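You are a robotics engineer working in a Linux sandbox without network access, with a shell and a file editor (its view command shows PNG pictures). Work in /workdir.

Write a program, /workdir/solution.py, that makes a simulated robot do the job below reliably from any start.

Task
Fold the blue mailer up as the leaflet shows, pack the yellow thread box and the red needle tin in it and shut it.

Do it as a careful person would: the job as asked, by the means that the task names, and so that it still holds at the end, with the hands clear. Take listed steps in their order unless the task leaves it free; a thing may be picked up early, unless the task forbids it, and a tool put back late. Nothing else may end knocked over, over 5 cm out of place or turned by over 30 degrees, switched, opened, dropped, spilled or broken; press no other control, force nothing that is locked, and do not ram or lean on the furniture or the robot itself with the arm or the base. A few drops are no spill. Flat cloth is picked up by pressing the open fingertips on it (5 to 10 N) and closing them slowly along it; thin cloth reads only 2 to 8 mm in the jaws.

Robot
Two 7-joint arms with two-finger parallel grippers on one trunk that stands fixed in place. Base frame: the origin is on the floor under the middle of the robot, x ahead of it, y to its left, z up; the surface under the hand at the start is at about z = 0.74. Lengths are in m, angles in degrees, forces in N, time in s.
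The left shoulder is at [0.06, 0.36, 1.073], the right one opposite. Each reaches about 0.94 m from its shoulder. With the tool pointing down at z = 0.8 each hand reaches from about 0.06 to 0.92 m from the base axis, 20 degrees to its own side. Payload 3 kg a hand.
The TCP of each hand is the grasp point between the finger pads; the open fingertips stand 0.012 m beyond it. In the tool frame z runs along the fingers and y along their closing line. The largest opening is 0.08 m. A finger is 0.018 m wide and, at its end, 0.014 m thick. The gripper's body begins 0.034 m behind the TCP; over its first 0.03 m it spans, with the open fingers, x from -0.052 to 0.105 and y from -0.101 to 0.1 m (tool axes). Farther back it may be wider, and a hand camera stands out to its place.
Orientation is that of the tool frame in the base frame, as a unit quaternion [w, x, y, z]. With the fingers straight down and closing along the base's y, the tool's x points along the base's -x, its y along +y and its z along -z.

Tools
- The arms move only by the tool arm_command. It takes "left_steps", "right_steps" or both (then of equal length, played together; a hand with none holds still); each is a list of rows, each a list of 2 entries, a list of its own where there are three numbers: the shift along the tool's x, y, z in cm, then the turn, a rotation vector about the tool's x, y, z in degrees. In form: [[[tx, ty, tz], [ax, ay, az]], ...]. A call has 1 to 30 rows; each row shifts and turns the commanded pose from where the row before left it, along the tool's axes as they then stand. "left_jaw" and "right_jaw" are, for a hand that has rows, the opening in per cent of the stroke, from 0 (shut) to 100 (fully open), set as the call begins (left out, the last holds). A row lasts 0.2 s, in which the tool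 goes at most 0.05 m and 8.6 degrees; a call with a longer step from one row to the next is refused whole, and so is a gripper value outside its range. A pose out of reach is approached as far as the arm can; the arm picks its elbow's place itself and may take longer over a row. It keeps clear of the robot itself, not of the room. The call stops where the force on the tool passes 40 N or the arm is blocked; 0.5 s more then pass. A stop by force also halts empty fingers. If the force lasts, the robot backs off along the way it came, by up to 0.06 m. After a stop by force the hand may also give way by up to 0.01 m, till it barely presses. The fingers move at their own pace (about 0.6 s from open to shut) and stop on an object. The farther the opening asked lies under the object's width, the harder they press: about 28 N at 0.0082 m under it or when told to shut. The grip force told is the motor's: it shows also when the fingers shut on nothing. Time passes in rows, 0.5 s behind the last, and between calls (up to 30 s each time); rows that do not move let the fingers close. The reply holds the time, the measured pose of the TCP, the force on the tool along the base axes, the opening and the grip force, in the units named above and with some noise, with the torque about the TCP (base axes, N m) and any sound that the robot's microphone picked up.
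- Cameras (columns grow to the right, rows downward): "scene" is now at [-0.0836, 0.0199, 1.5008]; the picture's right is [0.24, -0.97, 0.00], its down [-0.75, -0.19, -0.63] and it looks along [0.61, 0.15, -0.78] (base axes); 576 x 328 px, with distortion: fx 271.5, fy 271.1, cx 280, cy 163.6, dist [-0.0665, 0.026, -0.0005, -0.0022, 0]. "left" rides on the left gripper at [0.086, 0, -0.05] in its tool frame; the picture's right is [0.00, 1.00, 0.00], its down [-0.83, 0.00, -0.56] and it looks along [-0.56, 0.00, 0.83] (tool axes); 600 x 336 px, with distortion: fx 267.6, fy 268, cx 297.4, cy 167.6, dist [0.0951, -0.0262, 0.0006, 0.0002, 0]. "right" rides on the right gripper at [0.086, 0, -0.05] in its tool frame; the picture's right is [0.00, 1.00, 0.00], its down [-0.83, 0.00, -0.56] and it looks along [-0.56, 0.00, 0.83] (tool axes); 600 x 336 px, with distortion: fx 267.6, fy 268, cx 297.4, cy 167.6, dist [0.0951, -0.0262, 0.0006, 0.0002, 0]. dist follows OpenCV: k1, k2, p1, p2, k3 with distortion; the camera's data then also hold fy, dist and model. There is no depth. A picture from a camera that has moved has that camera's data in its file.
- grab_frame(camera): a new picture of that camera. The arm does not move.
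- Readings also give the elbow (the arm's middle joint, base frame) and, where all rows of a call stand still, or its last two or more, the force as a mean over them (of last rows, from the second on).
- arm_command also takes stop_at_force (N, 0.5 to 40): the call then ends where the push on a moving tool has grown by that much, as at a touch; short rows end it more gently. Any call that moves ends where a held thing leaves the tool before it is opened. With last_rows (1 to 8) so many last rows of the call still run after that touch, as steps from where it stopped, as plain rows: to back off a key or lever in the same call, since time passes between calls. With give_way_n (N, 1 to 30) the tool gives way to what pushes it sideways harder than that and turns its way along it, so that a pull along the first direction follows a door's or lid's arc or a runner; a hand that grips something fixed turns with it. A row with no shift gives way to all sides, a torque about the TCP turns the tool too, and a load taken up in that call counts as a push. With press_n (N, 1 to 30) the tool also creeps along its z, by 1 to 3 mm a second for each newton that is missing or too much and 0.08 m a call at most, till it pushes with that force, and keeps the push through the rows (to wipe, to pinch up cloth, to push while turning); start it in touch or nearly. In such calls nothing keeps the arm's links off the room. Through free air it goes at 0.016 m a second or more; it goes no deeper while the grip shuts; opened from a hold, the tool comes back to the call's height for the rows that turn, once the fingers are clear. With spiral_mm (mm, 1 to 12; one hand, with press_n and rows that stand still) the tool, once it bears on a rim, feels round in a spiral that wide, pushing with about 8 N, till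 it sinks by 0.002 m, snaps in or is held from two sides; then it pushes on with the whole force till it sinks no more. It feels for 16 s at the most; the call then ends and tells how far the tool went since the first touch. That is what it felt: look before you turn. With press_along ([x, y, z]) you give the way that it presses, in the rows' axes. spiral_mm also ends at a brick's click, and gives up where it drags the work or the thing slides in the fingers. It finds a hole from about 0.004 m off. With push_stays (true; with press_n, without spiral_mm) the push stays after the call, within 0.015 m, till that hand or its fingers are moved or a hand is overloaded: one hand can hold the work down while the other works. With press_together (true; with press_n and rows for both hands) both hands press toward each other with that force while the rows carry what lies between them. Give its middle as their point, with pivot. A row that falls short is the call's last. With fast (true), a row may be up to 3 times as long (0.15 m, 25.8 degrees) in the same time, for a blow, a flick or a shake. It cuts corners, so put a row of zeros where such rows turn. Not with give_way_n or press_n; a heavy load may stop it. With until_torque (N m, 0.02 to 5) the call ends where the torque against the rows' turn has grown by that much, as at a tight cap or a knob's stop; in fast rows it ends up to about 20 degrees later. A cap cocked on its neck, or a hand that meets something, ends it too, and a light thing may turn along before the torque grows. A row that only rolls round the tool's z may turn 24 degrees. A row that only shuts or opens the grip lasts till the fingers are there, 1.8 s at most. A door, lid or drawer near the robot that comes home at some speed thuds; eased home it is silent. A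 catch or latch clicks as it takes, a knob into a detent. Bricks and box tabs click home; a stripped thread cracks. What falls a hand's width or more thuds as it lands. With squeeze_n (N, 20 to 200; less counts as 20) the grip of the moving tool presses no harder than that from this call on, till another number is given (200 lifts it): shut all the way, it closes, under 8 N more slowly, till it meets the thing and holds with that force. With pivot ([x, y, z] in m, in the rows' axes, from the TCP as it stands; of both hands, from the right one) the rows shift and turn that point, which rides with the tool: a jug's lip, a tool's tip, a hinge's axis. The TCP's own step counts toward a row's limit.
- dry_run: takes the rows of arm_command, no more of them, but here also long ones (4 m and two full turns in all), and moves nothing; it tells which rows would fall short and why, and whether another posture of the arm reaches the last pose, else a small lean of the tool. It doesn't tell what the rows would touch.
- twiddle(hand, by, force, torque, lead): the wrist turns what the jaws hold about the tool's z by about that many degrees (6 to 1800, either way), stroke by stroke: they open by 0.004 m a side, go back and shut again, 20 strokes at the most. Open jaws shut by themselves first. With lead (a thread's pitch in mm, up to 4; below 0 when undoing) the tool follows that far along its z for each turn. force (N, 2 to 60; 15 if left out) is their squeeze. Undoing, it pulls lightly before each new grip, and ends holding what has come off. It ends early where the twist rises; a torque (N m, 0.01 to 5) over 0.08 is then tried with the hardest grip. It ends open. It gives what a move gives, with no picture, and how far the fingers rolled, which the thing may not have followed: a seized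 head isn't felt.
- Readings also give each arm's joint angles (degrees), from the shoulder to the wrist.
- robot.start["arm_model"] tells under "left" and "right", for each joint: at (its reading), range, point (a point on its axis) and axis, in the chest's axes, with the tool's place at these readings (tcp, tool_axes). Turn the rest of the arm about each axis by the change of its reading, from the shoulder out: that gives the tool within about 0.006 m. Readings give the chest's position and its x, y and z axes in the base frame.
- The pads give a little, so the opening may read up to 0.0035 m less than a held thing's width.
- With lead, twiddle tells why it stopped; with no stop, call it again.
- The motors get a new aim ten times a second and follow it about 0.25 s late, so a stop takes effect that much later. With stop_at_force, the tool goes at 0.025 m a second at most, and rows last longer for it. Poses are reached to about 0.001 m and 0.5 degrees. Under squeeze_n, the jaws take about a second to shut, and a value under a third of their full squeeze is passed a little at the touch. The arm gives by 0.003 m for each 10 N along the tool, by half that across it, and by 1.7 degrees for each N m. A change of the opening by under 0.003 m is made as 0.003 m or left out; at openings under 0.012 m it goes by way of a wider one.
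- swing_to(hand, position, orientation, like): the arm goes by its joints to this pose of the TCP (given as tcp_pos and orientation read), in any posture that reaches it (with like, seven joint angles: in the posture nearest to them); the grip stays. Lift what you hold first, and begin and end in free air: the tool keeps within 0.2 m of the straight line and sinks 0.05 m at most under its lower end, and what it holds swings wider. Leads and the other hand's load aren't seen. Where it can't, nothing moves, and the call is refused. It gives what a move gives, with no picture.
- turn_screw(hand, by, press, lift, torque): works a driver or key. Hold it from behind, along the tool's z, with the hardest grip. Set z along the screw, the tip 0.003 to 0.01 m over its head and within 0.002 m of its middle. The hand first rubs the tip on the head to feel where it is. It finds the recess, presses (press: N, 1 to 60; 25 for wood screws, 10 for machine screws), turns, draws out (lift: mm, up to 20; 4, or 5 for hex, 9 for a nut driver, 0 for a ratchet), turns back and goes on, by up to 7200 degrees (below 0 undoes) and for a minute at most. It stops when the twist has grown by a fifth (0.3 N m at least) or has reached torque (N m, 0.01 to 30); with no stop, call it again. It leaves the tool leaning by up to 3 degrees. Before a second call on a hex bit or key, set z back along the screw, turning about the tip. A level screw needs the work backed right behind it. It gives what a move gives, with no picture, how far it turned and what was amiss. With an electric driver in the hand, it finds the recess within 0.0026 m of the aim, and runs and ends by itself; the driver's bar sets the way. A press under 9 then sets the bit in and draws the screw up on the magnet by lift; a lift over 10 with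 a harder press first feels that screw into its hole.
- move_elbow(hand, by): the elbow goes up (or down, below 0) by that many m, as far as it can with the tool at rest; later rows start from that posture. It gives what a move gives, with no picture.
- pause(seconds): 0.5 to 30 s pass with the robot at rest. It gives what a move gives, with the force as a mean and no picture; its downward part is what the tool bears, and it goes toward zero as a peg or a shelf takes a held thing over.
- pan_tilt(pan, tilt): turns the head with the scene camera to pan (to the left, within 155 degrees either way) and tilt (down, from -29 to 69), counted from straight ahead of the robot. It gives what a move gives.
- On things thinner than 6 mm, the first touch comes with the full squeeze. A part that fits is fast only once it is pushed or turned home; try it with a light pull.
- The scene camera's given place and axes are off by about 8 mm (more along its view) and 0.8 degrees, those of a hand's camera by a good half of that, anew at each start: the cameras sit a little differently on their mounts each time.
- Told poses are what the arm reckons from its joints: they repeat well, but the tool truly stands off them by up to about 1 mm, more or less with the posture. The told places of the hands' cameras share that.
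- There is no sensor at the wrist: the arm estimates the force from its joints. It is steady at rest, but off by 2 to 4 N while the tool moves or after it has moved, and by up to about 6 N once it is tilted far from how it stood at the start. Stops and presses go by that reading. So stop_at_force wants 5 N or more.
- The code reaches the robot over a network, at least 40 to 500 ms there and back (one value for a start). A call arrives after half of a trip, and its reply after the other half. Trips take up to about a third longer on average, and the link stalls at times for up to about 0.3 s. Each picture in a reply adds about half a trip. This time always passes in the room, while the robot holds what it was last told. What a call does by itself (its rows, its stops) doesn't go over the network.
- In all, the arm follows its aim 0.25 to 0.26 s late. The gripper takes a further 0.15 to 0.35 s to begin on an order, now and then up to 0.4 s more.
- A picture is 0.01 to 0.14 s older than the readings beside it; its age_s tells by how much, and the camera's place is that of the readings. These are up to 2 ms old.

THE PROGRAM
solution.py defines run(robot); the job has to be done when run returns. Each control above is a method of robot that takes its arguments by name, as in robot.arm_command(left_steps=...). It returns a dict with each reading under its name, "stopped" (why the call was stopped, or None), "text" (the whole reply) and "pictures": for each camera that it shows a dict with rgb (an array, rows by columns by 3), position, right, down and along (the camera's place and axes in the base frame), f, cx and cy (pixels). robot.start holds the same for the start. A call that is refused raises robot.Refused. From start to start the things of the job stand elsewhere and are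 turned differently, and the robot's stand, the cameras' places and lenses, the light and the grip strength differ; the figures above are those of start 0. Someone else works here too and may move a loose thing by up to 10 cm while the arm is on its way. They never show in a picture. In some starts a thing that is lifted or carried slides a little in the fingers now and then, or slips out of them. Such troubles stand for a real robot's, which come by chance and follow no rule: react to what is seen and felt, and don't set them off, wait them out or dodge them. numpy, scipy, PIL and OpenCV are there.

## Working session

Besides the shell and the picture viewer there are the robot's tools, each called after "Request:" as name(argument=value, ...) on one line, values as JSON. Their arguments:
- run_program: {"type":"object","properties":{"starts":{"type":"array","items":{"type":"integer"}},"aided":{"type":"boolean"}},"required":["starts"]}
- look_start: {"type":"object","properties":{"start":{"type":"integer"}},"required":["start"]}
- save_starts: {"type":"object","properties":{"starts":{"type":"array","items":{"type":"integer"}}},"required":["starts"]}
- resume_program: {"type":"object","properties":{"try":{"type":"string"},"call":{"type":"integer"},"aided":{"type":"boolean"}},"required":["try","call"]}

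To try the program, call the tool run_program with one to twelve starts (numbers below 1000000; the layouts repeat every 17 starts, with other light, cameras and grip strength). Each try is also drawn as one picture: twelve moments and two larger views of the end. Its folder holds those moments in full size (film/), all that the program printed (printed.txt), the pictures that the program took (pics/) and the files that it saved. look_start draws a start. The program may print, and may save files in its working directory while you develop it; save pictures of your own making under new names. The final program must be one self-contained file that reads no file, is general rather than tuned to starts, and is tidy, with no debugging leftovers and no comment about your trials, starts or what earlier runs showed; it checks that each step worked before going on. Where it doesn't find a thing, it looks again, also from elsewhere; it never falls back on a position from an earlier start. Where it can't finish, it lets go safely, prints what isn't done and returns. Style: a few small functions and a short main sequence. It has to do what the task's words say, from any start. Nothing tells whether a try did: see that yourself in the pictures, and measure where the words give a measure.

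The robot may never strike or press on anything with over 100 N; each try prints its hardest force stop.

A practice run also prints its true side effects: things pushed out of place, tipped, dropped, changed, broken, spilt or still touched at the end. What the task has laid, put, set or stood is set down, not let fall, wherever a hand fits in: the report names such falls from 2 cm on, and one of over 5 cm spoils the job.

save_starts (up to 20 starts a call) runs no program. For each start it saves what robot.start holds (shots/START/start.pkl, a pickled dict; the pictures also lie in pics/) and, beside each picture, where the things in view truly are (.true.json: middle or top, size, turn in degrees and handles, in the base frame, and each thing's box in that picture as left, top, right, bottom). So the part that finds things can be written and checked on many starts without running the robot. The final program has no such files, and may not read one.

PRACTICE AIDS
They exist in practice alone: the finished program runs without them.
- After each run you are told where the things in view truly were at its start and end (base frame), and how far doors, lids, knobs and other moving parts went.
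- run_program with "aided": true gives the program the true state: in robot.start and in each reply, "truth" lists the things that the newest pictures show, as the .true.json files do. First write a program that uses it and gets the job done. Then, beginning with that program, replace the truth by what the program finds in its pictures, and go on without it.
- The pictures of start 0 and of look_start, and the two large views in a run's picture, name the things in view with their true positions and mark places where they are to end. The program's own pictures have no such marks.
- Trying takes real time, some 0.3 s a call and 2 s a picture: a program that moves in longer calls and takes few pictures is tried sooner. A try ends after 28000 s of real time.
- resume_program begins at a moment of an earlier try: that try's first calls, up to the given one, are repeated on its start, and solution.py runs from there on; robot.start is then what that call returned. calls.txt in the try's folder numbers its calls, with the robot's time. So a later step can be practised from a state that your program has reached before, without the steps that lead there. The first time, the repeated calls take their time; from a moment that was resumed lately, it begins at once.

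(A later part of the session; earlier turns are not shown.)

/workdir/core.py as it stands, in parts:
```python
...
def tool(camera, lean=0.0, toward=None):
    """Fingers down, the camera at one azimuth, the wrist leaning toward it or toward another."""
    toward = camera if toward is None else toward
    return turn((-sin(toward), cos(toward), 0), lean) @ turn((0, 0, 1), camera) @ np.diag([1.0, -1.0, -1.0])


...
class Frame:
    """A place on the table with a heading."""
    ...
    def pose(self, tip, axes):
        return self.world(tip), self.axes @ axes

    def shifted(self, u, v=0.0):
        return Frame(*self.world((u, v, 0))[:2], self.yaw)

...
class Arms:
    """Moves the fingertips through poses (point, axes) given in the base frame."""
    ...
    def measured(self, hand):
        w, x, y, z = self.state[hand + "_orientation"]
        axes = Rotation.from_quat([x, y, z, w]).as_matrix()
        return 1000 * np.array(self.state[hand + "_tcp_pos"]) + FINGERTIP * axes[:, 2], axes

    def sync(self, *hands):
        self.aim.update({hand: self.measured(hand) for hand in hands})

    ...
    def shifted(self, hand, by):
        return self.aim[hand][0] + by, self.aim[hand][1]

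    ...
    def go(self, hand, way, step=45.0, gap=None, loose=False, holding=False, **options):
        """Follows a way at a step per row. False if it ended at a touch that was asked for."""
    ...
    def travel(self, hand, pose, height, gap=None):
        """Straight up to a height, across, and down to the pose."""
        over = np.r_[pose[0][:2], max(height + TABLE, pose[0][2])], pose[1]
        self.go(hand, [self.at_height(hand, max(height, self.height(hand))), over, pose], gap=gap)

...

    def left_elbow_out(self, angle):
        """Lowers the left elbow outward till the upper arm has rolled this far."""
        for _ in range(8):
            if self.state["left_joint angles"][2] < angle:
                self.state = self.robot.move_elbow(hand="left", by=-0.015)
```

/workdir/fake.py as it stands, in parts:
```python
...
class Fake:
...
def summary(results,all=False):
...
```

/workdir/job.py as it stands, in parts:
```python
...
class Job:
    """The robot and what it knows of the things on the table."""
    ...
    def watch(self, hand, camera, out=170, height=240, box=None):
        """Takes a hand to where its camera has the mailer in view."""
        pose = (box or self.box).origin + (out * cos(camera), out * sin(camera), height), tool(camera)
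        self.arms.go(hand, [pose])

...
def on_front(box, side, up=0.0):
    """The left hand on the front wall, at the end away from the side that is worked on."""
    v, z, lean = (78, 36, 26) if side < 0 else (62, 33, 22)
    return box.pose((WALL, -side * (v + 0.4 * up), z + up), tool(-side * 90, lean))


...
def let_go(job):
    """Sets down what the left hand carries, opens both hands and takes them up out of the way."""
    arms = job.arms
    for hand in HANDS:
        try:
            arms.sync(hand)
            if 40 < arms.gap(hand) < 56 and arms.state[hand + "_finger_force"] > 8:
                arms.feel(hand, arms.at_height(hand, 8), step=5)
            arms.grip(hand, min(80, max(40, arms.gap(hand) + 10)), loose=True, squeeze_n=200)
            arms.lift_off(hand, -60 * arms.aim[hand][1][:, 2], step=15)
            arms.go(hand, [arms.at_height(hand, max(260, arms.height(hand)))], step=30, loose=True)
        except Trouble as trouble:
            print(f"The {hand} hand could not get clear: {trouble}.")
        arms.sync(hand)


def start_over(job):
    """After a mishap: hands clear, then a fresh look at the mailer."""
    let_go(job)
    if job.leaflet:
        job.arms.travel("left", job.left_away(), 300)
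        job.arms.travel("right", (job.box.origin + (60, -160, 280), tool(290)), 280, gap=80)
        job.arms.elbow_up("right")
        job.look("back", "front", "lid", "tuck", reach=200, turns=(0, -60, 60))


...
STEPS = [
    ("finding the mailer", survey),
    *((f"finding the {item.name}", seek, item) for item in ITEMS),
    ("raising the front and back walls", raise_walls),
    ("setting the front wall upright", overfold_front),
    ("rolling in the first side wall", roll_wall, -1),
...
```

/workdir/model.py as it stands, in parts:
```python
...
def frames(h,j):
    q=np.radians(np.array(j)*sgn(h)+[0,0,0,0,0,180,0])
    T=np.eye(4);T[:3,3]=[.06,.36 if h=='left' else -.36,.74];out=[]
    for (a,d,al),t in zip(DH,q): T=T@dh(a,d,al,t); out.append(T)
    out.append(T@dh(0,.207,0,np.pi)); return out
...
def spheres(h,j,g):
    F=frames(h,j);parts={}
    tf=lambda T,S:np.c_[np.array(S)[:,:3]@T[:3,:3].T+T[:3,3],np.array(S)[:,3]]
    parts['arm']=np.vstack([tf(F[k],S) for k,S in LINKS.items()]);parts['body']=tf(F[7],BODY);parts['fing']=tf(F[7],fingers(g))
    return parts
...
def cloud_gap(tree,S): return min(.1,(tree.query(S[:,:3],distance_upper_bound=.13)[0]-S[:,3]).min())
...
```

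```bash
cd /workdir; cat devlog.py; echo ------; cat fake.py; echo ------; cat check.py; echo ------; cat dev.py; echo -----; cat view.py; echo ----; cat lg.sh; echo ----; cat clear.py
```

```text
# ---- dev logging
np.set_printoptions(precision=1,suppress=True,linewidth=220)
LOG=open('log.txt','w'); JLOG=open('joints.txt','w')
def log(*a): print(*a,file=LOG,flush=True)
SHORT={'front wall':'F','back wall':'B','lid':'Lid','tuck flap':'Tuck','left front ear':'fe-','right front ear':'fe+','left back ear':'be-','right back ear':'be+','left outer wall':'O-','left wall top':'T-','left inner wall':'I-','right outer wall':'O+','right wall top':'T+','right inner wall':'I+','left lid wing':'W-','right lid wing':'W+'}
class Spy:
    def __init__(s,robot):
        s.r=robot; s.start=robot.start; s.Refused=robot.Refused; s.n=0; s.frame=Frame(); s.verbose=True; s.digits=0; s.angles={}
        if 'left_tcp_pos' not in s.start: s.start=robot.pause(seconds=0.5); s.n+=1
    def __getattr__(s,name):
        def call(**k):
            r=getattr(s.r,name)(**k); s.n+=1
            if name=='arm_command' and s.verbose:
                o=f'{s.n:3d} {r["time_s"]:4.0f}s'
                for h in HANDS:
                    if h+'_steps' in k or np.linalg.norm(r[h+'_wrist_force'])>6:
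                        w,x,y,z=r[h+'_orientation']; A=Rotation.from_quat([x,y,z,w]).as_matrix()
                        tip=s.frame.local(1000*np.array(r[h+'_tcp_pos'])+12*A[:,2])
                        f=np.array(r[h+'_wrist_force'])@s.frame.axes
                        o+=f" {h[0].upper()} {tip[0]:.1f},{tip[1]:.1f},{tip[2]:.1f} f{f[0]:.0f},{f[1]:.0f},{f[2]:.0f} g{r[h+'_finger_gap']*1000:.1f}"
                        JLOG.write(f"{s.n} {h} "+' '.join(map(str,r[h+'_joint angles']))+'\n'); JLOG.flush()
                ex=[l for l in r['text'].split('\n') if l.split(':')[0] not in r and 'joints allow' not in l and l.strip()]
                ex+=[f'{a}={b}' for a,b in r.items() if 'sound' in a or 'hear' in a or 'micro' in a]
                log(o,*ex,('STOP '+r['stopped'].replace('the force on the tool ','').replace('(the readings are from after the stop)','').split('; the commanded')[0][11:]) if r['stopped'] else '')
            return r
        return call
    def true(s,*cams,tag=''):
        T={}; pics={}
        for c in cams or ('scene',):
            r=s.grab_frame(camera=c); T.update({t['name']:t for t in r.get('truth',[])})
            if 'pictures' in r: pics[c]=r['pictures'][c]
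        s.things=T
        ang={SHORT[k[12:]]:t['now'] for k,t in T.items() if 'now' in t and k[12:] in SHORT}
        s.angles.update(ang); m=T.get('blue mailer'); f=None; pose=''
        if m:
            f=Frame(m["centre"][0]*1000,m["centre"][1]*1000,(m["yaw"]-90+70)%360-70)
            pose=f"{s.frame.local(np.array(m['centre'])*1000)} dyaw {(f.yaw-s.frame.yaw+180)%360-180:.0f} tilt {m['tilt']}"
        log(f'{s.n:3d} TRUE {tag}',pose,' '.join(f'{k}={ang[k]:.{s.digits}f}' for k in SHORT.values() if k in ang and abs(ang[k])>1.5))
        if tag and pics:
            import pickle; pickle.dump(dict(pics=pics,things=T,angles=dict(s.angles)),open(f'v{s.n:03d}_{tag}.pkl','wb'))
        return f
------
"""Runs a program on the kinematic stand-in and reports clearances per stage."""
import numpy as np, sys, cv2
from scipy.spatial.transform import Rotation as Rot
from scipy.spatial import cKDTree
import model as M, dev, core
_pts={}
def panel_pts(name):
    if name not in _pts:
        poly=np.array(core.PANELS[name][3],np.float32); lo,hi=poly.min(0),poly.max(0)
        G=[(u,v) for u in np.linspace(lo[0],hi[0],int((hi[0]-lo[0])/5)+2) for v in np.linspace(lo[1],hi[1],int((hi[1]-lo[1])/5)+2) if cv2.pointPolygonTest(poly,(float(u),float(v)),True)>-.5]
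        _pts[name]=np.c_[G,np.full(len(G),1.5)]
    return _pts[name]
def box_cloud(frame,angles,skip=()):
    pl=core.placed_panels(angles)
    return np.vstack([frame.world(panel_pts(n)@pl[n][0].T+pl[n][1]) for n in core.PANELS if n not in skip])/1000
LEAF={1:([.37,.18],90),9:([.34,.18],90)}
class Fake:
    class Refused(Exception): pass
    def __init__(s,n):
        s.start=dev.start(n); s.T=dev.truth(n); s.j={h:np.array(s.start[h+'_joint angles']) for h in core.HANDS}
        s.cmd={h:(M.frames(h,s.j[h])[-1][:3,3],M.frames(h,s.j[h])[-1][:3,:3]) for h in core.HANDS}
        s.g={h:.08 for h in core.HANDS}; L=s.T.get('mailer leaflet'); s.L=(L['centre'],L['yaw']) if L else LEAF[n]
        s.leaf=cKDTree(M.leaflet_pts(*s.L)); s.res={}; s.where={}; s.stage='start'; s.t=0; s.box=None; s.sph={h:M.spheres(h,s.j[h],.08) for h in core.HANDS}
    def note(s,k,v):
        d=s.res.setdefault(s.stage,{})
        if v<d.get(k,1e9):
            d[k]=v; hs=[h for h in core.HANDS if k=='hands' or h[0].upper()==k[0]]
            d['@'+k]=' '.join('[%d,%d,%d]'%tuple(1000*(s.cmd[h][0]-[s.L[0][0],s.L[0][1],.74])) for h in hs)
    def set_box(s,frame,angles,skip=()): s.frame=frame; s.box=cKDTree(box_cloud(frame,angles,skip))
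    def arm_command(s,**k):
        hs=[h for h in core.HANDS if h+'_steps' in k]; N=len(k[hs[0]+'_steps']); assert N<=30
        for h in hs:
            if h+'_jaw' in k: s.g[h]=k[h+'_jaw']*.0008; assert 0<=k[h+'_jaw']<=100
        acc=0
        for i in range(N):
            for h in hs:
                t,a=k[h+'_steps'][i]; assert np.linalg.norm(t)<=5 and np.linalg.norm(a)<=8.6,(t,a)
                p,R=s.cmd[h]; s.cmd[h]=(p+R@np.array(t)/100,R@cv2.Rodrigues(np.radians(a))[0]); acc+=np.linalg.norm(t)*10+np.linalg.norm(a)*2
            if acc<20 and i<N-1: continue
            acc=0
            for h in hs:
                s.j[h],e=M.ik(h,s.j[h],*s.cmd[h]); S=s.sph[h]=M.spheres(h,s.j[h],s.g[h]); H=h[0].upper()
                s.note(H+'err',-e*1000); s.note(H+'lim',np.minimum(s.j[h]-M.LO,M.HI-s.j[h]).min()); s.note(H+'j4',s.j[h][3])
                big=np.vstack([S['arm'],S['body']])
                s.note(H+'leaf',1000*M.cloud_gap(s.leaf,np.vstack([big,S['fing']]))); s.note(H+'tab',1000*((big[:,2]-big[:,3]).min()-.74))
                if s.box:
                    d,i=s.box.query(big[:,:3],distance_upper_bound=.1); d=np.minimum(d-big[:,3],.2); m=d.argmin()
                    if d[m]<.1 and d[m]*1000<s.res[s.stage].get(H+'box',1e9): s.where[s.stage,H]=(s.frame.local(1000*s.box.data[i[m]]).round(),((big[m,:3]-s.cmd[h][0])@s.cmd[h][1]*1000).round(),s.frame.local(1000*(s.cmd[h][0]+.012*s.cmd[h][1][:,2])).round())
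                    s.note(H+'box',1000*d[m])
            s.note('hands',1000*M.gap(*[np.vstack([s.sph[h]['arm'],s.sph[h]['body'],s.sph[h]['fing'][::6]]) for h in core.HANDS]))
        s.t+=N*.2+.8; return s.reply()
    def reply(s):
        r={'stopped':None,'text':'','time_s':s.t}
        for h in core.HANDS:
            p,R=s.cmd[h]; q=Rot.from_matrix(R).as_quat()
            r.update({h+'_tcp_pos':list(p),h+'_orientation':[q[3],*q[:3]],h+'_wrist_force':[0,0,20],h+'_finger_gap':s.g[h],h+'_joint angles':list(s.j[h])})
        return r
    def pause(s,**k): return s.reply()
    def pan_tilt(s,**k): return s.reply()
    def grab_frame(s,**k): return {}
LIMS={'err':-1,'lim':10,'j4':36,'leaf':30,'tab':7,'box':3,'hands':25}
def summary(results,all=False):
    stages=list(dict.fromkeys(st for r in results.values() for st in r))
    for st in stages:
        o=[]
        for k in dict.fromkeys(k for r in results.values() for k in r.get(st,{}) if k[0]!='@'):
            V=sorted((r[st][k],n) for n,r in results.items() if k in r.get(st,{})); v,n=V[0]; lim=LIMS[k if k=='hands' else k[1:]]
            if all or v<lim: o.append(f'{k}={v:.0f}(s{n},n{sum(a<lim for a,_ in V)}){results[n][st]["@"+k]}')
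        if o: print(f'{st:12s}',*o)
------
import sys,runpy,os,fake
from multiprocessing import Pool
def one(n):
    f=fake.Fake(n); runpy.run_path('solution.py')['run'](f)
    if 'where' in sys.argv:
        for k,w in f.where.items():
            if f.res[k[0]][k[1]+'box']<5: print(k,round(f.res[k[0]][k[1]+'box']),'box',w[0],'tool',w[1],'tip',w[2])
    return n,f.res,f.t
if __name__=='__main__':
    S=[int(a) for a in sys.argv[1:] if a.isdigit()] or [0,4,5,7,10,12,13]
    with Pool(2) as p: R=p.map(one,S)
    fake.summary({n:r for n,r,t in R},'all' in sys.argv); print('time',R[0][2])
------
import numpy as np, cv2, pickle, json
from scipy.spatial.transform import Rotation as Rot
def rot(ax,deg): return Rot.from_euler(ax,deg,degrees=True).as_matrix()
def project(pic,P):
    P=np.asarray(P,float)-pic['position']
    z=P@pic['along']; x=P@pic['right']/z; y=P@pic['down']/z
    k1,k2,p1,p2,k3=pic['dist']; r=x*x+y*y; g=1+k1*r+k2*r*r+k3*r**3
    return np.stack([pic['f']*(x*g+2*p1*x*y+p2*(r+2*x*x))+pic['cx'],pic['fy']*(y*g+p1*(r+2*y*y)+2*p2*x*y)+pic['cy']],-1)
def loadpic(base):
    p=json.load(open(base+'.json')); p={k:(np.array(v) if isinstance(v,list) else v) for k,v in p.items()}
    p['rgb']=cv2.imread(base+'.png')[...,::-1].copy(); return p
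def ortho(pic,O,U,V,ur,vr,res):
    u,v=np.meshgrid(np.arange(*ur,res),np.arange(*vr,res))
    P=O+u[...,None]*U+v[...,None]*V
    q=project(pic,P).astype(np.float32)
    return cv2.remap(pic['rgb'][...,::-1].copy(),q[...,0],q[...,1],cv2.INTER_CUBIC)
def grid(im,ur,vr,res,step=0.01):
    im=im.copy()
    for a in np.arange(np.ceil(ur[0]/step)*step,ur[1],step):
        for b in np.arange(np.ceil(vr[0]/step)*step,vr[1],step):
            x,y=int(round((a-ur[0])/res)),int(round((b-vr[0])/res))
            big=abs(round(a/step))%5==0 and abs(round(b/step))%5==0
            cv2.circle(im,(x,y),2 if big else 1,(0,0,255) if big else (0,255,255),-1)
            if big: cv2.putText(im,f'{a*1000:.0f},{b*1000:.0f}',(x+3,y-3),0,0.4,(255,255,255))
    return im
import glob
def truth(s):
    seen={}
    for f in sorted(glob.glob(f'shots/{s}/pics/*.true.json')):
        for t in json.load(open(f))['things']: seen[t['name']]=t
    return seen
def start(s): return pickle.load(open(f'shots/{s}/start.pkl','rb'))
def ray(pic,px):
    K=np.array([[pic['f'],0,pic['cx']],[0,pic['fy'],pic['cy']],[0,0,1]])
    n=cv2.undistortPoints(np.array(px,float).reshape(-1,1,2),K,np.array(pic['dist'],float)).reshape(-1,2)
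    return n[:,:1]*pic['right']+n[:,1:]*pic['down']+pic['along']
def onz(pic,px,z):
    d=ray(pic,px); return pic['position']+d*((z-pic['position'][2])/d[:,2:])
-----
import sys,glob,pickle,cv2,numpy as np
def load(run,pat): return [(f,pickle.load(open(f,'rb'))) for f in sorted(glob.glob(f'/workdir/runs/{run}*/{pat}.pkl'))]
def sheet(ims,cols,sc=1,names=None):
    o=[]
    for i,im in enumerate(ims):
        im=cv2.resize(im,(int(600*sc),int(336*sc)),interpolation=cv2.INTER_AREA if sc<1 else cv2.INTER_CUBIC)
        if names: cv2.putText(im,names[i],(4,14),0,0.45,(0,0,255),1)
        o.append(im)
    while len(o)%cols: o.append(np.zeros_like(o[0]))
    cv2.imwrite('/workdir/pics/a.png',np.vstack([np.hstack(o[i:i+cols]) for i in range(0,len(o),cols)]))
if __name__=='__main__':
    ims=[];names=[]
    for a in sys.argv[3:]:
        run,pat,cams=a.split(':')
        for f,d in load(run,pat):
            for c in d['pics']:
                if c[0] in cams: ims.append(d['pics'][c]['rgb'][...,::-1].copy()); names.append(f.split('start')[1][:-4]+' '+c)
    sheet(ims,int(sys.argv[1]),float(sys.argv[2]),names)
----
cat $(ls -d runs/* | tail -1)/log.txt | sed -E 's/[fb]e[-+]=90 //g; s/O[-+]=90 //g'"$1"
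----
"""Leaflet clearance from the real joint readings of a run."""
import sys,glob,numpy as np,model as M,dev,fake
from scipy.spatial import cKDTree
for a in sys.argv[1:]:
    d=glob.glob(f'runs/{a}*')[0]; n=int(d.split('start')[1])%17; L=dev.truth(n).get('mailer leaflet'); L=(L['centre'],L['yaw']) if L else fake.LEAF[n]
    tree=cKDTree(M.leaflet_pts(*L)); out=[]
    for l in open(d+'/joints.txt'):
        k,h,*j=l.split(); j=list(map(float,j)); S=M.spheres(h,j,.08); F=M.frames(h,j)
        g=[1000*M.cloud_gap(tree,S[p]) for p in ('arm','body')]
        if min(g)<25: out.append(f'{k}{h[0]}:{g[0]:.0f}/{g[1]:.0f} elbow z{1000*F[3][2,3]:.0f}')
    print(a,*out,sep='; ')
```

```bash
cd /workdir; cat model.py; echo -----; cat whole.py | head -150; ls runs | tail -20; ls runs/066_start4 | head -50
```

```text
"""Offline kinematic stand-in for the robot: IK, joint limits, clearances (dev only)."""
import numpy as np, pickle, cv2, functools
from scipy.spatial.transform import Rotation as Rot
from scipy.spatial import cKDTree
def dh(a,d,al,th):
    ca,sa,ct,st=np.cos(al),np.sin(al),np.cos(th),np.sin(th)
    return np.array([[ct,-st,0,a],[st*ca,ct*ca,-sa,-d*sa],[st*sa,ct*sa,ca,d*ca],[0,0,0,1]])
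P=np.pi/2
DH=[(0,.333,0),(0,0,-P),(0,.316,P),(.0825,0,P),(-.0825,.384,-P),(0,0,P),(.088,0,P)]
LO=np.array([-164,-99,-164,6,-164,-33,-209.]);HI=np.array([164,99,164,174,164,179,119.])
def sgn(h): s=1 if h=='right' else -1; return np.array([s,1,s,-1,s,-1,s])
def frames(h,j):
    q=np.radians(np.array(j)*sgn(h)+[0,0,0,0,0,180,0])
    T=np.eye(4);T[:3,3]=[.06,.36 if h=='left' else -.36,.74];out=[]
    for (a,d,al),t in zip(DH,q): T=T@dh(a,d,al,t); out.append(T)
    out.append(T@dh(0,.207,0,np.pi)); return out
def ik(h,j,p,R,it=12):
    j=np.array(j,float)
    j[2]*=.96
    for _ in range(it):
        F=frames(h,j);T=F[-1]
        e=np.r_[p-T[:3,3],0.3*cv2.Rodrigues(R@T[:3,:3].T)[0][:,0]]
        if np.linalg.norm(e)<2e-4: break
        G=np.array(F[:7]); J=(np.c_[np.cross(G[:,:3,2],T[:3,3]-G[:,:3,3]),0.3*G[:,:3,2]]*sgn(h)[:,None]).T
        for k in range(2):
            dq=np.degrees(J.T@np.linalg.solve(J@J.T+1e-4*np.eye(6),e))
            bad=((j+dq>HI)|(j+dq<[-164,-99,-164,27,-164,-33,-209]))
            if not bad.any(): break
            J[:,bad]=0
        dq*=min(1,10/max(1e-9,abs(dq).max()))
        j=np.clip(j+dq,LO,HI)
    return j,np.linalg.norm(e)
def line(a,b,r,n): return [(*(np.array(a)+(np.array(b)-a)*t),r) for t in np.linspace(0,1,n)]
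LINKS={1:line([0,0,-.06],[0,0,.06],.065,3)+line([0,0,0],[0,-.2,0],.06,5),
 2:line([0,0,-.2],[0,0,-.06],.06,4)+line([.0825,0,0],[.0825,.06,0],.055,2),
 3:line([0,0,0],[0,0,.06],.055,2)+line([-.0825,.06,0],[-.0825,.12,0],.06,2),
 4:line([0,0,-.26],[0,0.02,-.2],.057,3)+line([0,.06,-.19],[0,.09,-.06],.035,6)+line([0,.05,0],[0,.08,0],.05,2),
 5:line([0,0,0],[0,0,.01],.05,1)+line([.088,-.01,0],[.088,.04,0],.047,3)+[(.044,0,0,.045)],
 6:line([0,0,.045],[0,0,.07],.044,2)}
def box(lo,hi,r):
    ax=[np.linspace(a+r,b-r,max(1,int(np.ceil((b-a-2*r)/(1.2*r)))+1)) for a,b in zip(lo,hi)]
    G=np.stack(np.meshgrid(*ax),-1).reshape(-1,3); return np.c_[G,np.full(len(G),r)]
BODY=np.vstack([box([-21,-101,-60],[21,101,-34],8),box([-21,-101,-112],[21,101,-50],18),box([-52,-17,-83],[-20,17,-48],5),box([-20,-90,-150],[20,90,-110],15),
   [(93,0,-66,20)],line([25,0,-92],[80,0,-70],8,6)])/1000
@functools.lru_cache(None)
def fingers(g):
    o=[]
    for s in (1,-1):
        for lo,hi in (([-9,0,-6],[9,14,12]),([-9,6,-16],[9,20,-6]),([-10,12,-34],[10,26,-16])):
            b=box(lo,hi,3); b[:,1]=s*(b[:,1]+g*500); o.append(b)
    return np.vstack(o)/1000
def spheres(h,j,g):
    F=frames(h,j);parts={}
    tf=lambda T,S:np.c_[np.array(S)[:,:3]@T[:3,:3].T+T[:3,3],np.array(S)[:,3]]
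    parts['arm']=np.vstack([tf(F[k],S) for k,S in LINKS.items()]);parts['body']=tf(F[7],BODY);parts['fing']=tf(F[7],fingers(g))
    return parts
from scipy.spatial.distance import cdist
def gap(A,B):
    ca,cb=A[-1,:3],B[-1,:3]
    if np.linalg.norm(ca-cb)>.6: A,B=A[:45],B[:45]
    return (cdist(A[:,:3],B[:,:3])-A[:,3:]-B[:,3]).min()
def leaflet_pts(c,yaw):
    t,y=np.meshgrid(np.linspace(0,1,30),np.linspace(-.21,.21,43))
    Q=np.stack([.096-.129*t,y,.265*t],-1).reshape(-1,3)
    return Q@Rot.from_euler('z',yaw-90,degrees=True).as_matrix().T+[c[0],c[1],.74]
def cloud_gap(tree,S): return min(.1,(tree.query(S[:,:3],distance_upper_bound=.13)[0]-S[:,3]).min())
if __name__=='__main__':
    d=pickle.load(open('shots/0/start.pkl','rb'))
    for h in ('left','right'):
        T=frames(h,d[h+'_joint angles'])[-1]; print(T.round(3),d[h+'_tcp_pos'])
    print(frames('left',[10.9, 16.6, 13.0, 112.2, 69.3, 50.5, -114.1])[-1].round(3))
-----


def places(L, tray):
    x, y = L[:2]
    return dict(raw=Frame(min(678, x + 280), y - 380, 0), flip=Frame(max(745, x + 350), y - 390, 0), D=Frame(min(x + 215, 628), y - 375, 0), turn=Frame(x + 240, y - 400, 0),
                C=Frame(x + 255, min(-60, tray - 250), 180), Q=Frame(min(x + 280, 635), min(-110, y - 250), 270))


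def experiment(robot):
    robot, arms, look, box, L = begin(robot)
    fake = type(robot.r).__name__ == 'Fake'
    things = robot.r.T if fake else robot.things
    tray = [1000 * things[k]['centre'][1] for k in ('yellow thread box', 'red needle tin') if k in things]
    log('L', L, tray)
    place = places(L, np.mean(tray) if len(tray) == 2 else L[1] + 30)
    away = ((L[0] + 270, L[1] + 40, 1040), tool(120))
    stage(arms, 'front', box)
    mid = Frame(*box.world((-60, 0, 0))[:2])
    arms.move(left=[watch(mid, 'left', 90, 230, 300)], right=[watch(mid, 'right', 190, 110, 270)])
    look(box, 'cal1')
    arms.move(left=[watch(mid, 'left', 70, 170, 270)], right=[watch(mid, 'right', 280, 170, 270)])
    box = look(box, 'cal2')
    for _ in range(3):
        if L[0] + 215 < box.x < 692 and abs(box.y - place['raw'].y) < 38: break
        stage(arms, 'near', box)
        drag_near(arms, box, place['raw'])
        box = look(Frame(place['raw'].x, place['raw'].y, box.yaw))
    stage(arms, 'front', box)
    if not raise_front(arms, box, np.interp(box.x - L[0], (225, 260), (18, 24))) and not fake: return
    robot.true()
    stage(arms, 'slide', box)
    arms.go('left', [arms.shifted('left', box.axes @ (20, 60, 65)), away])
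    slide(arms, box, place['flip'])
    box = place['flip']
    stage(arms, 'back', box)
    robot.true()
    raise_back(arms, box, away)
    A = dict(front=90, back=68)
    stage(arms, 'drag', box)
    slide(arms, box, place['D'])
    robot.frame = place['D']
    arms.grip('right', 70)
    arms.go('right', [arms.at_height('right', 100), watch(place['D'], 'right')])
    box = look(place['D'], 'atD')
    stage(arms, 'overfold', box, A, ['front', ('front ear', 1), ('front ear', -1)])
    overfold_front(arms, box)
    for side in (-1, 1):
        box = look(box)
        stage(arms, 'handover%d' % side, box, A)
        log('gap', hold_front(arms, box, side))
        box = look(box)
        fold_ears(arms, box, side, A)
        raise_side(arms, box, side, A)
        curl_side(arms, box, side, A)
        roll_side(arms, box, side, A, away)
        if side < 0:
            stage(arms, 'turn', box)
            grasp = lambda b: on_side(b, -1, 0, 30)
            T = place['turn']
            carry(arms, 'right', grasp, box, T, Frame(T.x + 40, T.y, -180))
            box = Frame(T.x + 40, T.y, 180)
            robot.frame = box
            box = look(box)
        stage(arms, 'click%d' % side, box, A)
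        try:
            click_home(arms, box, side)
        except Trouble:
            if not fake: raise
        if side < 0:
            stage(arms, 'toC', box)
            arms.go('left', [((L[0] + 270, L[1] + 140, 1000), tool(120))])
            arms.grip('right', 0)
            carry(arms, 'right', lambda b: over_rim(b, -1), box, place['C'])
            box = robot.frame = place['C']
        arms.grip('right', 50)
        arms.go('right', [arms.at_height('right', 110), watch(box, 'right', 260, 220)])
    A = dict(FOLDED)
    box = look(box)
    for name, side in (('yellow thread box', 1), ('red needle tin', -1)):
        arms.go('left', [((L[0] + 240, np.mean(tray or [L[1] + 50]) + 30, 940), tool(90))])
        def find():
            if not fake: robot.true('left', tag='item')
            t = (robot.r.T if fake else robot.things)[name]
            yaw = t['yaw'] + (0 if t['size'][0] > t['size'][1] else 90)
            return Frame(1000 * t['centre'][0], 1000 * t['centre'][1], (yaw + 30) % 180 - 30)
        put_in(arms, find, *((24, 46) if side > 0 else (22, 52)), box, side)
    box = look(box)
    stage(arms, 'holdL', box, A)
    log('gap', hold_side(arms, 'left', box, -1))
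    fold_wing(arms, 'right', box, 1, A)
    stage(arms, 'swap', box, A)
    leave_side(arms, 'left', box, -1)
    log('gap', hold_side(arms, 'right', box, 1))
    fold_wing(arms, 'left', box, -1, A)
    stage(arms, 'toQ', box)
    arms.go('left', [((L[0] + 300, L[1] + 60, 1000), tool(180))])
    Q = place['Q']
    carry(arms, 'right', lambda b: on_rim(b, 1), box, Q)
    stage(arms, 'leave', Q, A)
    leave_side(arms, 'right', Q, 1, 30)
    box = look(Q)
    crease_tuck(arms, box, A)
    arms.go('right', [watch(box, 'right', 270, 150, 260)])
    box = look(box)
    box = back_up(arms, box, A)
    tuck_in(arms, box, A)
056_start8
057_start8
058_start8
059_start8
060_start8
061_start8
062_start8
063_start8
064_start8
065_start0
065_start13
065_start3
066_start12
066_start13
066_start16
066_start4
066_start5
066_start7
067_start16
068_start16
calls.txt
film
film.png
joints.txt
log.txt
pics
printed.txt
solution.py
v003_look.pkl
v007_cal1.pkl
v011_cal2.pkl
v015_overhold.pkl
v040_overhold.pkl
v057_atD.pkl
v061_overhold.pkl
v075_look.pkl
v079_overfront.pkl
v084_look.pkl
v091_ear.pkl
v097_ear.pkl
v109_raised.pkl
v134_look.pkl
v152_look.pkl
v156_overfront.pkl
v161_look.pkl
v168_ear.pkl
v174_ear.pkl
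v186_raised.pkl
v215_look.pkl
v217_item.pkl
v219_item.pkl
v221_item.pkl
v227_carried.pkl
v232_placed.pkl
v235_item.pkl
v237_item.pkl
v239_item.pkl
v245_carried.pkl
v250_placed.pkl
v254_look.pkl
v258_overrim.pkl
v272_wing.pkl
v278_overrim.pkl
v293_wing.pkl
v300_look.pkl
v304_overtuck.pkl
v325_look.pkl
v359_shut.pkl
```

```bash
cd /workdir; cat > check.py <<'E'
"""Kinematic dry check of solution.py with vision stubbed."""
import sys,os,fake,types,numpy as np,model as M
from multiprocessing import Pool
def load():
    m=types.ModuleType('sol'); exec(compile(open('solution.py').read(),'solution.py','exec'),m.__dict__); return m
class F2(fake.Fake):
    def move_elbow(s,hand,by):
        j=s.j[hand].copy(); z0=M.frames(hand,j)[3][2,3]
        def stepj(j,d):
            j=j.copy(); j[2]=(j[2]+d)/.96; return M.ik(hand,j,*s.cmd[hand])[0]
        for _ in range(60):
            c=[stepj(j,d) for d in (3,-3)]; z=[M.frames(hand,k)[3][2,3] for k in c]; z1=M.frames(hand,j)[3][2,3]
            i=int(np.argmax(np.sign(by)*np.array(z)))
            if np.sign(by)*(z[i]-z1)<=1e-5: break
            j=c[i]
            if abs(z[i]-z0)>=abs(by): break
        s.j[hand]=j; return s.reply()
    def reply(s):
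        r=super().reply(); r['heard']='click'
        for h in ('left','right'): r[h+'_finger_force']=0
        return r
def one(n):
    m=load(); f=F2(n); T=f.T; ml=T['blue mailer']
    m.expect=lambda c,t: None
    def survey(job):
        job.box=box=m.Frame(1000*ml['centre'][0],1000*ml['centre'][1],(ml['yaw']-90+70)%360-70); job.leaflet=m.Frame(1000*f.L[0][0],1000*f.L[0][1])
        for left,right in (((90,230,300),(190,110,270)),((70,170,270),(280,170,270))):
            job.watch('right',*right,box.shifted(-60)); job.watch('left',*left,box.shifted(-60))
    def look(job,*a,**k):
        job.box=m.Frame(job.box.x,job.box.y,(job.box.yaw+60)%360-60); return 0
    def find_item(view,item,near,reach,least=0):
        t=T.get('yellow thread box' if item.hue>0 else 'red needle tin')
        if not t: return m.Frame(1000*f.L[0][0]+245,1000*f.L[0][1]+50,0)
        yaw=t['yaw']+(0 if t['size'][0]>t['size'][1] else 90)
        return m.Frame(1000*t['centre'][0],1000*t['centre'][1],(yaw+30)%180-30)
    m.Job.look=look; m.Job.views=lambda job,*c:[None]; m.find_item=find_item; m.hold_offset=lambda job,item:0
    m.STEPS[0]=('find',survey)
    for name in 'bring_near take_front_wall hold_front fold_ear raise_flap curl_flap prop_lid pinch_wall click_home pick_up is_packed hold_rim leave_rim back_up'.split():
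        def wrap(fn,name=name):
            def g(job,*a):
                old=f.stage; f.stage=old.split('/')[0]+'/'+name; r=fn(job,*a); f.stage=old; return r
            return g
        setattr(m,name,wrap(getattr(m,name)))
    job=m.Job(f)
    for _,step,*args in m.STEPS:
        f.stage=step.__name__+''.join(str(a if isinstance(a,int) else a.hue) for a in args)
        step(job,*args)
    if 'recover' in sys.argv: f.stage='start_over'; m.start_over(job)
    return n,f.res,f.t
if __name__=='__main__':
    S=[int(a) for a in sys.argv[1:] if a.isdigit()] or [0,4,5,7,10,12,13]
    with Pool(2) as p: R=p.map(one,S)
    fake.summary({n:r for n,r,t in R},'all' in sys.argv); print('time',R[0][2])
E
cat core.py eyes.py job.py > solution.py; time python check.py recover
```

```text
survey       Lj4=36(s10,n1)[262,-257,281]
raise_walls/take_front_wall Llim=2(s10,n3)[201,-362,11] Lleaf=-32(s7,n4)[247,-362,56] hands=4(s0,n4)[170,-377,57] [321,-407,44]
raise_walls  Rj4=35(s12,n1)[411,-444,44] Llim=0(s7,n3)[250,-326,12] Lleaf=-39(s7,n5)[250,-326,101]
overfold_front Llim=3(s10,n3)[230,-175,23] Lleaf=-38(s10,n4)[230,-175,34]
roll_wall-1/hold_front Lleaf=-44(s13,n3)[250,-291,46]
roll_wall-1/raise_flap Lleaf=-34(s10,n3)[264,-291,70]
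roll_wall-1/prop_lid Lleaf=-31(s13,n4)[250,-291,46]
roll_wall1/hold_front Lleaf=23(s13,n2)[193,-118,44]
roll_wall1   Rleaf=14(s13,n2)[214,-272,53] hands=20(s7,n7)[246,-168,44] [267,-318,73] Lleaf=27(s13,n1)[193,-118,44]
roll_wall1/raise_flap Lleaf=26(s13,n1)[193,-118,44]
roll_wall1/curl_flap Rleaf=5(s4,n3)[215,-236,87] hands=22(s5,n7)[195,-278,44] [214,-428,87]
roll_wall1/pinch_wall Rleaf=10(s13,n3)[214,-276,38]
lock_wall1/click_home Rleaf=10(s4,n3)[217,-247,38]
pack1/pick_up Lleaf=25(s10,n1)[197,70,25]
pack1        Lleaf=22(s13,n1)[254,-222,24]
pack1/is_packed hands=15(s5,n7)[256,-383,161] [207,-528,262]
fold_wing-1/hold_rim Rleaf=20(s13,n2)[214,-279,47]
shut_lid     hands=17(s5,n7)[280,-321,61] [279,-384,156]
time 569.1999999999998
real	0m15.842s
user	0m19.683s
sys	0m7.424s
```

```bash
cd /workdir; cat core.py > solution.py; cat >> solution.py <<'E'

def run(robot):
    arms = Arms(robot)
    def show(tag):
        s = arms.state
        print(tag, s["time_s"], s["left_joint angles"], np.round(s["left_elbow"], 3), np.round(arms.measured("left")[0], 1))
    def swing(angle):
        s = arms.state
        like = np.array(s["left_joint angles"])
        like += (angle - like[2]) * np.array([-1, 0, 1, 0, 0, 0, 0]) * 1.2
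        try:
            arms.state = robot.swing_to(hand="left", position=s["left_tcp_pos"], orientation=s["left_orientation"], like=like.tolist())
        except robot.Refused as e:
            print("refused", e)
        show("swing %d" % angle)
    box = Frame(660, -250)
    arms.go("right", [Frame(620, -450).pose((0, 0, 300), tool(290))])
    arms.travel("left", box.pose((-45, 50, 130), tool(135, 20)), 300)
    show("hover")
    swing(24)
    swing(24)
    arms.sync("left")
    arms.go("left", [box.pose((-45, 50, 60), tool(135, 20))]); show("low")
    arms.go("left", [Frame(700, 150).pose((0, 0, 300), tool(120))]); show("away")
    arms.go("left", [Frame(750, -250).pose((-170, 60, 130), tool(120, 20))]); show("lid")
    swing(24)
    arms.sync("left")
    arms.go("left", [Frame(630, -250).pose((15, 195, 130), tool(90, 20))]); show("flap")
    swing(24)
    arms.sync("left")
    arms.go("left", [Frame(700, -120, 270).pose((-118, 0, 150), tool(180, 43))]); show("back")
    swing(47)
    swing(47)
    arms.sync("left")
    arms.go("left", [Frame(700, -120, 270).pose((-118, 0, 60), tool(180, 43))]); show("back low")
    swing(0)
    print(arms.state["text"])
E
```

```text
(no output)
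```

Request:
run_program(starts=[13], aided=true)

```text
start 13: the program ran to its end; ended at 26 s after 15 calls; force stops 0; side effects: none; picture: runs/070_start13/film.png
truly, at the start (base frame, m): blue mailer middle [0.687, -0.242, 0.741], turned 97.0 degrees; yellow thread box middle [0.695, 0.163, 0.754], turned -163.0 degrees; blue mailer inside top [0.683, -0.243, 0.743], turned 97.0 degrees; red needle tin middle [0.665, 0.248, 0.753], turned -156.0 degrees; blue mailer lid middle [0.504, -0.266, 0.741], turned to -0.0 degrees (shut 90.0, open 0.0); blue mailer back wall middle [0.594, -0.254, 0.741], turned to -0.0 degrees (shut 90.0, open 0.0); blue mailer right lid wing middle [0.489, -0.156, 0.741], turned to 0.0 degrees (shut 90.0, open 0.0); blue mailer tuck flap middle [0.417, -0.277, 0.741], turned to -0.0 degrees (shut 90.0, open 0.0); blue mailer right back ear middle [0.58, -0.132, 0.741], turned to 0.0 degrees (shut 90.0, open 0.0); blue mailer left lid wing middle [0.517, -0.375, 0.741], turned to 0.0 degrees (shut 90.0, open 0.0); blue mailer left back ear middle [0.612, -0.375, 0.741], turned to 0.0 degrees (shut 90.0, open 0.0); mailer leaflet middle [0.439, 0.125, 0.873], turned 91.0 degrees; blue mailer right outer wall middle [0.67, -0.113, 0.741], turned to 0.0 degrees (shut 90.0, open 0.0); blue mailer right wall top middle [0.666, -0.079, 0.741], turned to 0.0 degrees (shut 90.0, open 0.0); blue mailer left outer wall middle [0.703, -0.371, 0.741], turned to 0.0 degrees (shut 90.0, open 0.0); posting tray middle [0.68, 0.206, 0.746], turned -160.0 degrees
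truly, at the end (base frame, m): blue mailer middle [0.687, -0.242, 0.741], turned 97.0 degrees; yellow thread box middle [0.695, 0.163, 0.754], turned -163.0 degrees; blue mailer inside top [0.683, -0.243, 0.743], turned 97.0 degrees; red needle tin middle [0.665, 0.248, 0.753], turned -156.0 degrees; blue mailer right inner wall middle [0.661, -0.045, 0.741], turned to 0.0 degrees (shut 90.0, open 0.0); blue mailer right wall top middle [0.666, -0.079, 0.741], turned to 0.0 degrees (shut 90.0, open 0.0); blue mailer right outer wall middle [0.67, -0.113, 0.741], turned to 0.0 degrees (shut 90.0, open 0.0); blue mailer right front ear middle [0.762, -0.109, 0.741], turned to -0.0 degrees (shut 90.0, open 0.0); blue mailer right back ear middle [0.58, -0.132, 0.741], turned to 0.0 degrees (shut 90.0, open 0.0); posting tray middle [0.68, 0.206, 0.746], turned -160.0 degrees; blue mailer front wall middle [0.779, -0.23, 0.741], turned to 0.0 degrees (shut 90.0, open 0.0); blue mailer right lid wing middle [0.489, -0.156, 0.741], turned to 0.0 degrees (shut 90.0, open 0.0); mailer leaflet middle [0.432, 0.126, 0.873], turned 90.0 degrees; blue mailer back wall middle [0.594, -0.254, 0.741], turned to -0.0 degrees (shut 90.0, open 0.0); blue mailer left back ear middle [0.612, -0.375, 0.741], turned to 0.0 degrees (shut 90.0, open 0.0); fuse box cover middle [0.46, -0.033, 0.592], turned 180.0 degrees
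truly, parts that move: blue mailer lid turns from 90 (shut) to 0 (open) degrees: -0 at the start, -0 to -0 on the way, -0 at the end; blue mailer back wall turns from 90 (shut) to 0 (open) degrees: -0 at the start, -0 to -0 on the way, -0 at the end; blue mailer right lid wing turns from 90 (shut) to 0 (open) degrees: 0 at the start, 0 to 0 on the way, 0 at the end; blue mailer tuck flap turns from 90 (shut) to 0 (open) degrees: -0 at the start, -0 to -0 on the way, -0 at the end; blue mailer right back ear turns from 90 (shut) to 0 (open) degrees: 0 at the start, 0 to 0 on the way, 0 at the end; blue mailer left lid wing turns from 90 (shut) to 0 (open) degrees: 0 at the start, 0 to 0 on the way, 0 at the end; blue mailer left back ear turns from 90 (shut) to 0 (open) degrees: 0 at the start, 0 to 0 on the way, 0 at the end; blue mailer right outer wall turns from 90 (shut) to 0 (open) degrees: 0 at the start, 0 to 0 on the way, 0 at the end
hover 7.0 [35.8, 47.0, 11.5, 83.8, -14.8, 30.3, 9.1] [0.283 0.179 1.229] [ 615.4 -200.5  870.5]
swing 24 8.0 [30.9, 48.1, 17.8, 83.2, -22.8, 31.6, 13.5] [0.294 0.191 1.226] [ 615.1 -201.1  870.7]
swing 24 9.0 [29.7, 48.5, 19.4, 83.1, -24.7, 31.9, 14.6] [0.297 0.193 1.224] [ 614.9 -201.1  870.3]
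low 10.2 [31.5, 55.7, 16.6, 80.8, -26.2, 26.7, 15.6] [0.308 0.18  1.186] [ 615.3 -200.2  799.8]
away 12.9 [-5.4, 25.5, 28.7, 89.5, -12.8, 68.3, -34.3] [0.264 0.34  1.327] [ 699.7  149.9 1040.9]
lid 15.3 [23.4, 44.8, 25.9, 92.5, -23.9, 28.6, -1.1] [0.298 0.217 1.245] [ 580.6 -189.6  869.9]
swing 24 16.3 [24.3, 44.4, 24.8, 92.7, -22.2, 28.2, -2.2] [0.296 0.215 1.246] [ 580.7 -189.5  870. ]
flap 18.1 [-2.9, 46.8, 41.4, 96.7, -18.7, 36.4, -49.7] [0.335 0.319 1.244] [644.5 -55.  869.4]
swing 24 19.3 [4.8, 42.6, 32.0, 97.2, -5.8, 35.0, -57.5] [0.321 0.294 1.258] [644.4 -54.5 869.2]
back 20.9 [-18.0, 53.0, 50.3, 97.0, 6.6, 30.6, -81.7] [0.35  0.388 1.221] [700.   -1.9 890.6]
swing 47 21.8 [-18.0, 53.0, 50.3, 97.0, 6.6, 30.6, -81.6] [0.35  0.387 1.221] [699.8  -2.3 890.5]
swing 47 22.7 [-18.0, 53.0, 50.3, 97.0, 6.6, 30.6, -81.6] [0.35  0.387 1.221] [699.8  -2.3 890.6]
back low 24.0 [-15.0, 62.9, 46.8, 93.8, 4.4, 25.6, -85.8] [0.372 0.381 1.167] [699.6  -2.2 800.6]
swing 0 25.7 [3.7, 52.1, 24.7, 90.9, 41.9, 33.2, -107.3] [0.352 0.307 1.208] [699.8  -2.5 800.9]
time_s: 25.7
left_tcp_pos: [0.6999, 0.0057, 0.8097]
left_orientation: [0.257, 0.659, 0.657, -0.26]
left_wrist_force: [-2.6, -2.2, 3.4]
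left_torque: [0.36, -0.09, 0.37]
left_finger_gap: 0.0799
left_finger_force: 0.0
left_joint angles: [3.7, 52.1, 24.7, 90.9, 41.9, 33.2, -107.3]
left_elbow: [0.3519, 0.3069, 1.2081]
right_tcp_pos: [0.6203, -0.4498, 1.0523]
right_orientation: [0.002, 0.819, -0.574, 0.0]
right_wrist_force: [1.0, -0.3, 0.0]
right_torque: [0.07, -0.03, -0.05]
right_finger_gap: 0.0799
right_finger_force: 0.1
right_joint angles: [-0.8, 4.5, -8.4, 115.8, 0.5, 59.9, -119.5]
right_elbow: [0.1658, -0.3739, 1.382]
chest position: [0.0002, 0.0002, 1.0731]
chest axes: [[1.0, 0.0, 0.0], [0.0, 1.0, 0.0], [0.0, 0.0, 1.0]]
head pan, tilt: [-5.4, 45.8]
```

```bash
cd /workdir; python - <<'E'
import re
s=open('core.py').read()
old=s[s.index('    def left_elbow_out'):]
new='''    def left_elbow_out(self, angle):
        """Swings the left elbow outward, with the hand in its place, till the upper arm has rolled this far."""
        for _ in range(4):
            joints = np.array(self.state["left_joint angles"])
            if joints[2] < angle - 2:
                like = joints + 2 * (angle - joints[2]) * np.array([-1, 0, 1, 0, 0, 0, 0])
                self.state = self.robot.swing_to(hand="left", position=self.state["left_tcp_pos"],
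                                                 orientation=self.state["left_orientation"], like=like.tolist())
                self.sync("left")
'''
open('core.py','w').write(s.replace(old,new))
s=open('check.py').read()
s=s.replace("    def reply(s):","""    def swing_to(s,hand,position,orientation,like):
        j=s.j[hand].copy(); goal=j[2]+(like[2]-j[2])*.45
        for _ in range(60):
            if abs(j[2]-goal)<1: break
            j[2]=(j[2]+np.clip(goal-j[2],-3,3)*1.5)/.96; j=M.ik(hand,j,*s.cmd[hand])[0]
        s.j[hand]=j; return s.reply()
    def reply(s):""")
open('check.py','w').write(s)
E
cat core.py eyes.py job.py > solution.py; time python check.py recover
cat > j3scan.py <<'E'
import numpy as np, model as M, fake, dev, check
from scipy.spatial import cKDTree
m=check.load()
def scan(n,pose,h='left'):
    f=fake.Fake(n); tip,A=pose(m.Frame(1000*f.L[0][0],1000*f.L[0][1]),f.T); p=(tip-12*A[:,2])/1000
    j=np.array([30,47,0,90,0,30,0.]); out=[]
    for _ in range(30): j,e=M.ik(h,j,p,A)
    for g in (0,10,20,30,40,50,60):
        for _ in range(80):
            if abs(j[2]-g)<.5: break
            j[2]=(j[2]+np.clip(g-j[2],-3,3)*1.5)/.96; j,e=M.ik(h,j,p,A)
        S=M.spheres(h,j,.08); out.append('%d:%.0f(l%.0f)'%(j[2],1000*M.cloud_gap(f.leaf,np.vstack([S['arm'],S['body']])),np.minimum(j-M.LO,M.HI-j).min()))
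    return ' '.join(out)
def raw(L,T):
    ml=T['blue mailer']; b=m.Frame(1000*ml['centre'][0],1000*ml['centre'][1],(ml['yaw']-90+70)%360-70)
    if not (L.x+215<b.x<692 and abs(b.y-L.y+380)<38): b=m.Frame(min(678,L.x+280),L.y-380,b.yaw)
    return b.pose((-45,50,3),m.tool(135,np.interp(b.x-L.x,(225,260),(18,24))))
D=lambda L:m.Frame(min(L.x+215,628)-16,L.y-375)
poses={'raw':raw,'lid':lambda L,T:m.Frame(max(745,L.x+350),L.y-390).pose((-170,60,3),m.tool(120,20)),
 'flap':lambda L,T:D(L).pose((15,195,3),m.tool(90,20)),'front':lambda L,T:m.on_front(D(L),-1)}
if __name__=='__main__':
  for k,p in poses.items():
    for n in (0,4,7,10,12,13): print(k,n,scan(n,p))
E
python j3scan.py
```

```text
survey       Lj4=36(s10,n1)[262,-257,281]
raise_walls/take_front_wall Lleaf=23(s10,n3)[201,-362,11] hands=-18(s0,n4)[170,-376,12] [331,-400,44]
raise_walls  Rj4=35(s12,n1)[411,-444,44] Lleaf=19(s13,n3)[152,-316,57]
overfold_front Lleaf=24(s13,n2)[204,-175,12]
roll_wall-1/prop_lid Lleaf=23(s13,n2)[94,-264,139]
roll_wall1/hold_front Lleaf=29(s13,n1)[193,-118,44]
roll_wall1   Rleaf=14(s13,n2)[214,-272,53] hands=20(s7,n7)[246,-168,44] [267,-318,73] Lleaf=29(s13,n1)[193,-118,44]
roll_wall1/raise_flap Lleaf=29(s13,n1)[193,-118,44]
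roll_wall1/curl_flap Rleaf=5(s4,n3)[215,-236,87] hands=22(s0,n7)[224,-273,44] [243,-423,87]
roll_wall1/pinch_wall Rleaf=10(s13,n3)[214,-276,38]
lock_wall1/click_home Rleaf=10(s4,n3)[217,-247,38]
pack1/pick_up Lleaf=25(s10,n1)[197,70,25]
pack1/is_packed hands=15(s5,n7)[256,-382,161] [207,-528,262]
fold_wing-1/hold_rim Rleaf=20(s13,n2)[214,-279,47]
shut_lid     hands=17(s5,n7)[280,-321,61] [279,-384,156]
time 568.9999999999999
raw 0 0:62(l41) 9:71(l35) 19:77(l30) 29:100(l28) 39:100(l27) 49:100(l27) 59:68(l28)
raw 4 0:30(l31) 9:43(l31) 19:29(l29) 29:10(l26) 39:-9(l22) 49:-26(l17) 59:-41(l11)
raw 7 0:50(l32) 9:53(l31) 19:43(l29) 29:31(l26) 39:20(l23) 49:11(l19) 59:-1(l13)
raw 10 0:19(l30) 9:30(l29) 19:20(l27) 29:1(l25) 39:-20(l21) 49:-40(l17) 59:-45(l12)
raw 12 0:22(l40) 9:32(l40) 19:44(l38) 29:51(l34) 39:31(l29) 49:1(l23) 59:-23(l17)
raw 13 0:8(l36) 9:21(l35) 19:29(l33) 29:29(l30) 39:13(l26) 49:-10(l21) 59:-26(l15)
lid 0 0:38(l42) 9:51(l39) 18:70(l40) 29:72(l46) 39:72(l42) 49:72(l34) 59:41(l25)
lid 4 0:30(l37) 9:44(l36) 19:48(l34) 29:39(l31) 39:17(l27) 49:-5(l21) 59:-23(l15)
lid 7 0:68(l37) 9:91(l36) 19:73(l34) 29:61(l31) 39:48(l27) 49:36(l21) 59:21(l15)
lid 10 0:30(l36) 9:46(l36) 19:54(l34) 29:34(l30) 39:10(l26) 49:-14(l21) 59:-37(l15)
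lid 12 0:10(l42) 9:15(l42) 19:27(l39) 29:31(l36) 39:31(l31) 49:9(l25) 59:-20(l18)
lid 13 0:6(l37) 9:13(l36) 19:23(l34) 29:26(l31) 39:16(l26) 49:-10(l21) 59:-27(l15)
flap 0 0:36(l51) 9:36(l50) 19:36(l47) 29:36(l44) 39:36(l48) 49:36(l42) 59:36(l29)
flap 4 0:36(l50) 9:36(l50) 19:36(l48) 29:36(l44) 39:36(l38) 49:36(l31) 59:36(l22)
flap 7 0:36(l53) 9:36(l50) 19:36(l47) 29:36(l48) 39:36(l42) 49:36(l34) 59:36(l24)
flap 10 0:43(l50) 9:43(l49) 19:43(l47) 29:43(l44) 39:43(l38) 49:43(l30) 59:43(l21)
flap 12 0:11(l53) 9:11(l52) 19:11(l50) 29:11(l47) 39:11(l41) 49:11(l33) 59:11(l23)
flap 13 0:11(l49) 9:11(l49) 19:11(l47) 29:11(l43) 39:11(l37) 49:11(l30) 59:11(l21)
front 0 0:100(l58) 9:100(l57) 19:100(l53) 29:100(l51) 39:100(l47) 49:100(l39) 59:47(l28)
front 4 0:72(l36) 9:100(l36) 19:63(l35) 29:47(l32) 39:26(l28) 49:5(l22) 59:-14(l16)
front 7 0:100(l44) 9:100(l43) 19:100(l42) 29:100(l38) 39:100(l33) 49:64(l27) 59:47(l19)
front 10 0:72(l35) 9:69(l35) 19:56(l34) 29:38(l31) 39:16(l27) 49:-8(l21) 59:-29(l16)
front 12 0:54(l42) 9:60(l41) 19:65(l40) 29:70(l37) 39:47(l32) 49:15(l26) 59:-16(l19)
front 13 0:41(l35) 9:48(l35) 19:56(l33) 29:38(l30) 39:14(l26) 49:-11(l21) 59:-30(l16)
real	0m16.388s
user	0m20.983s
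sys	0m7.736s
```

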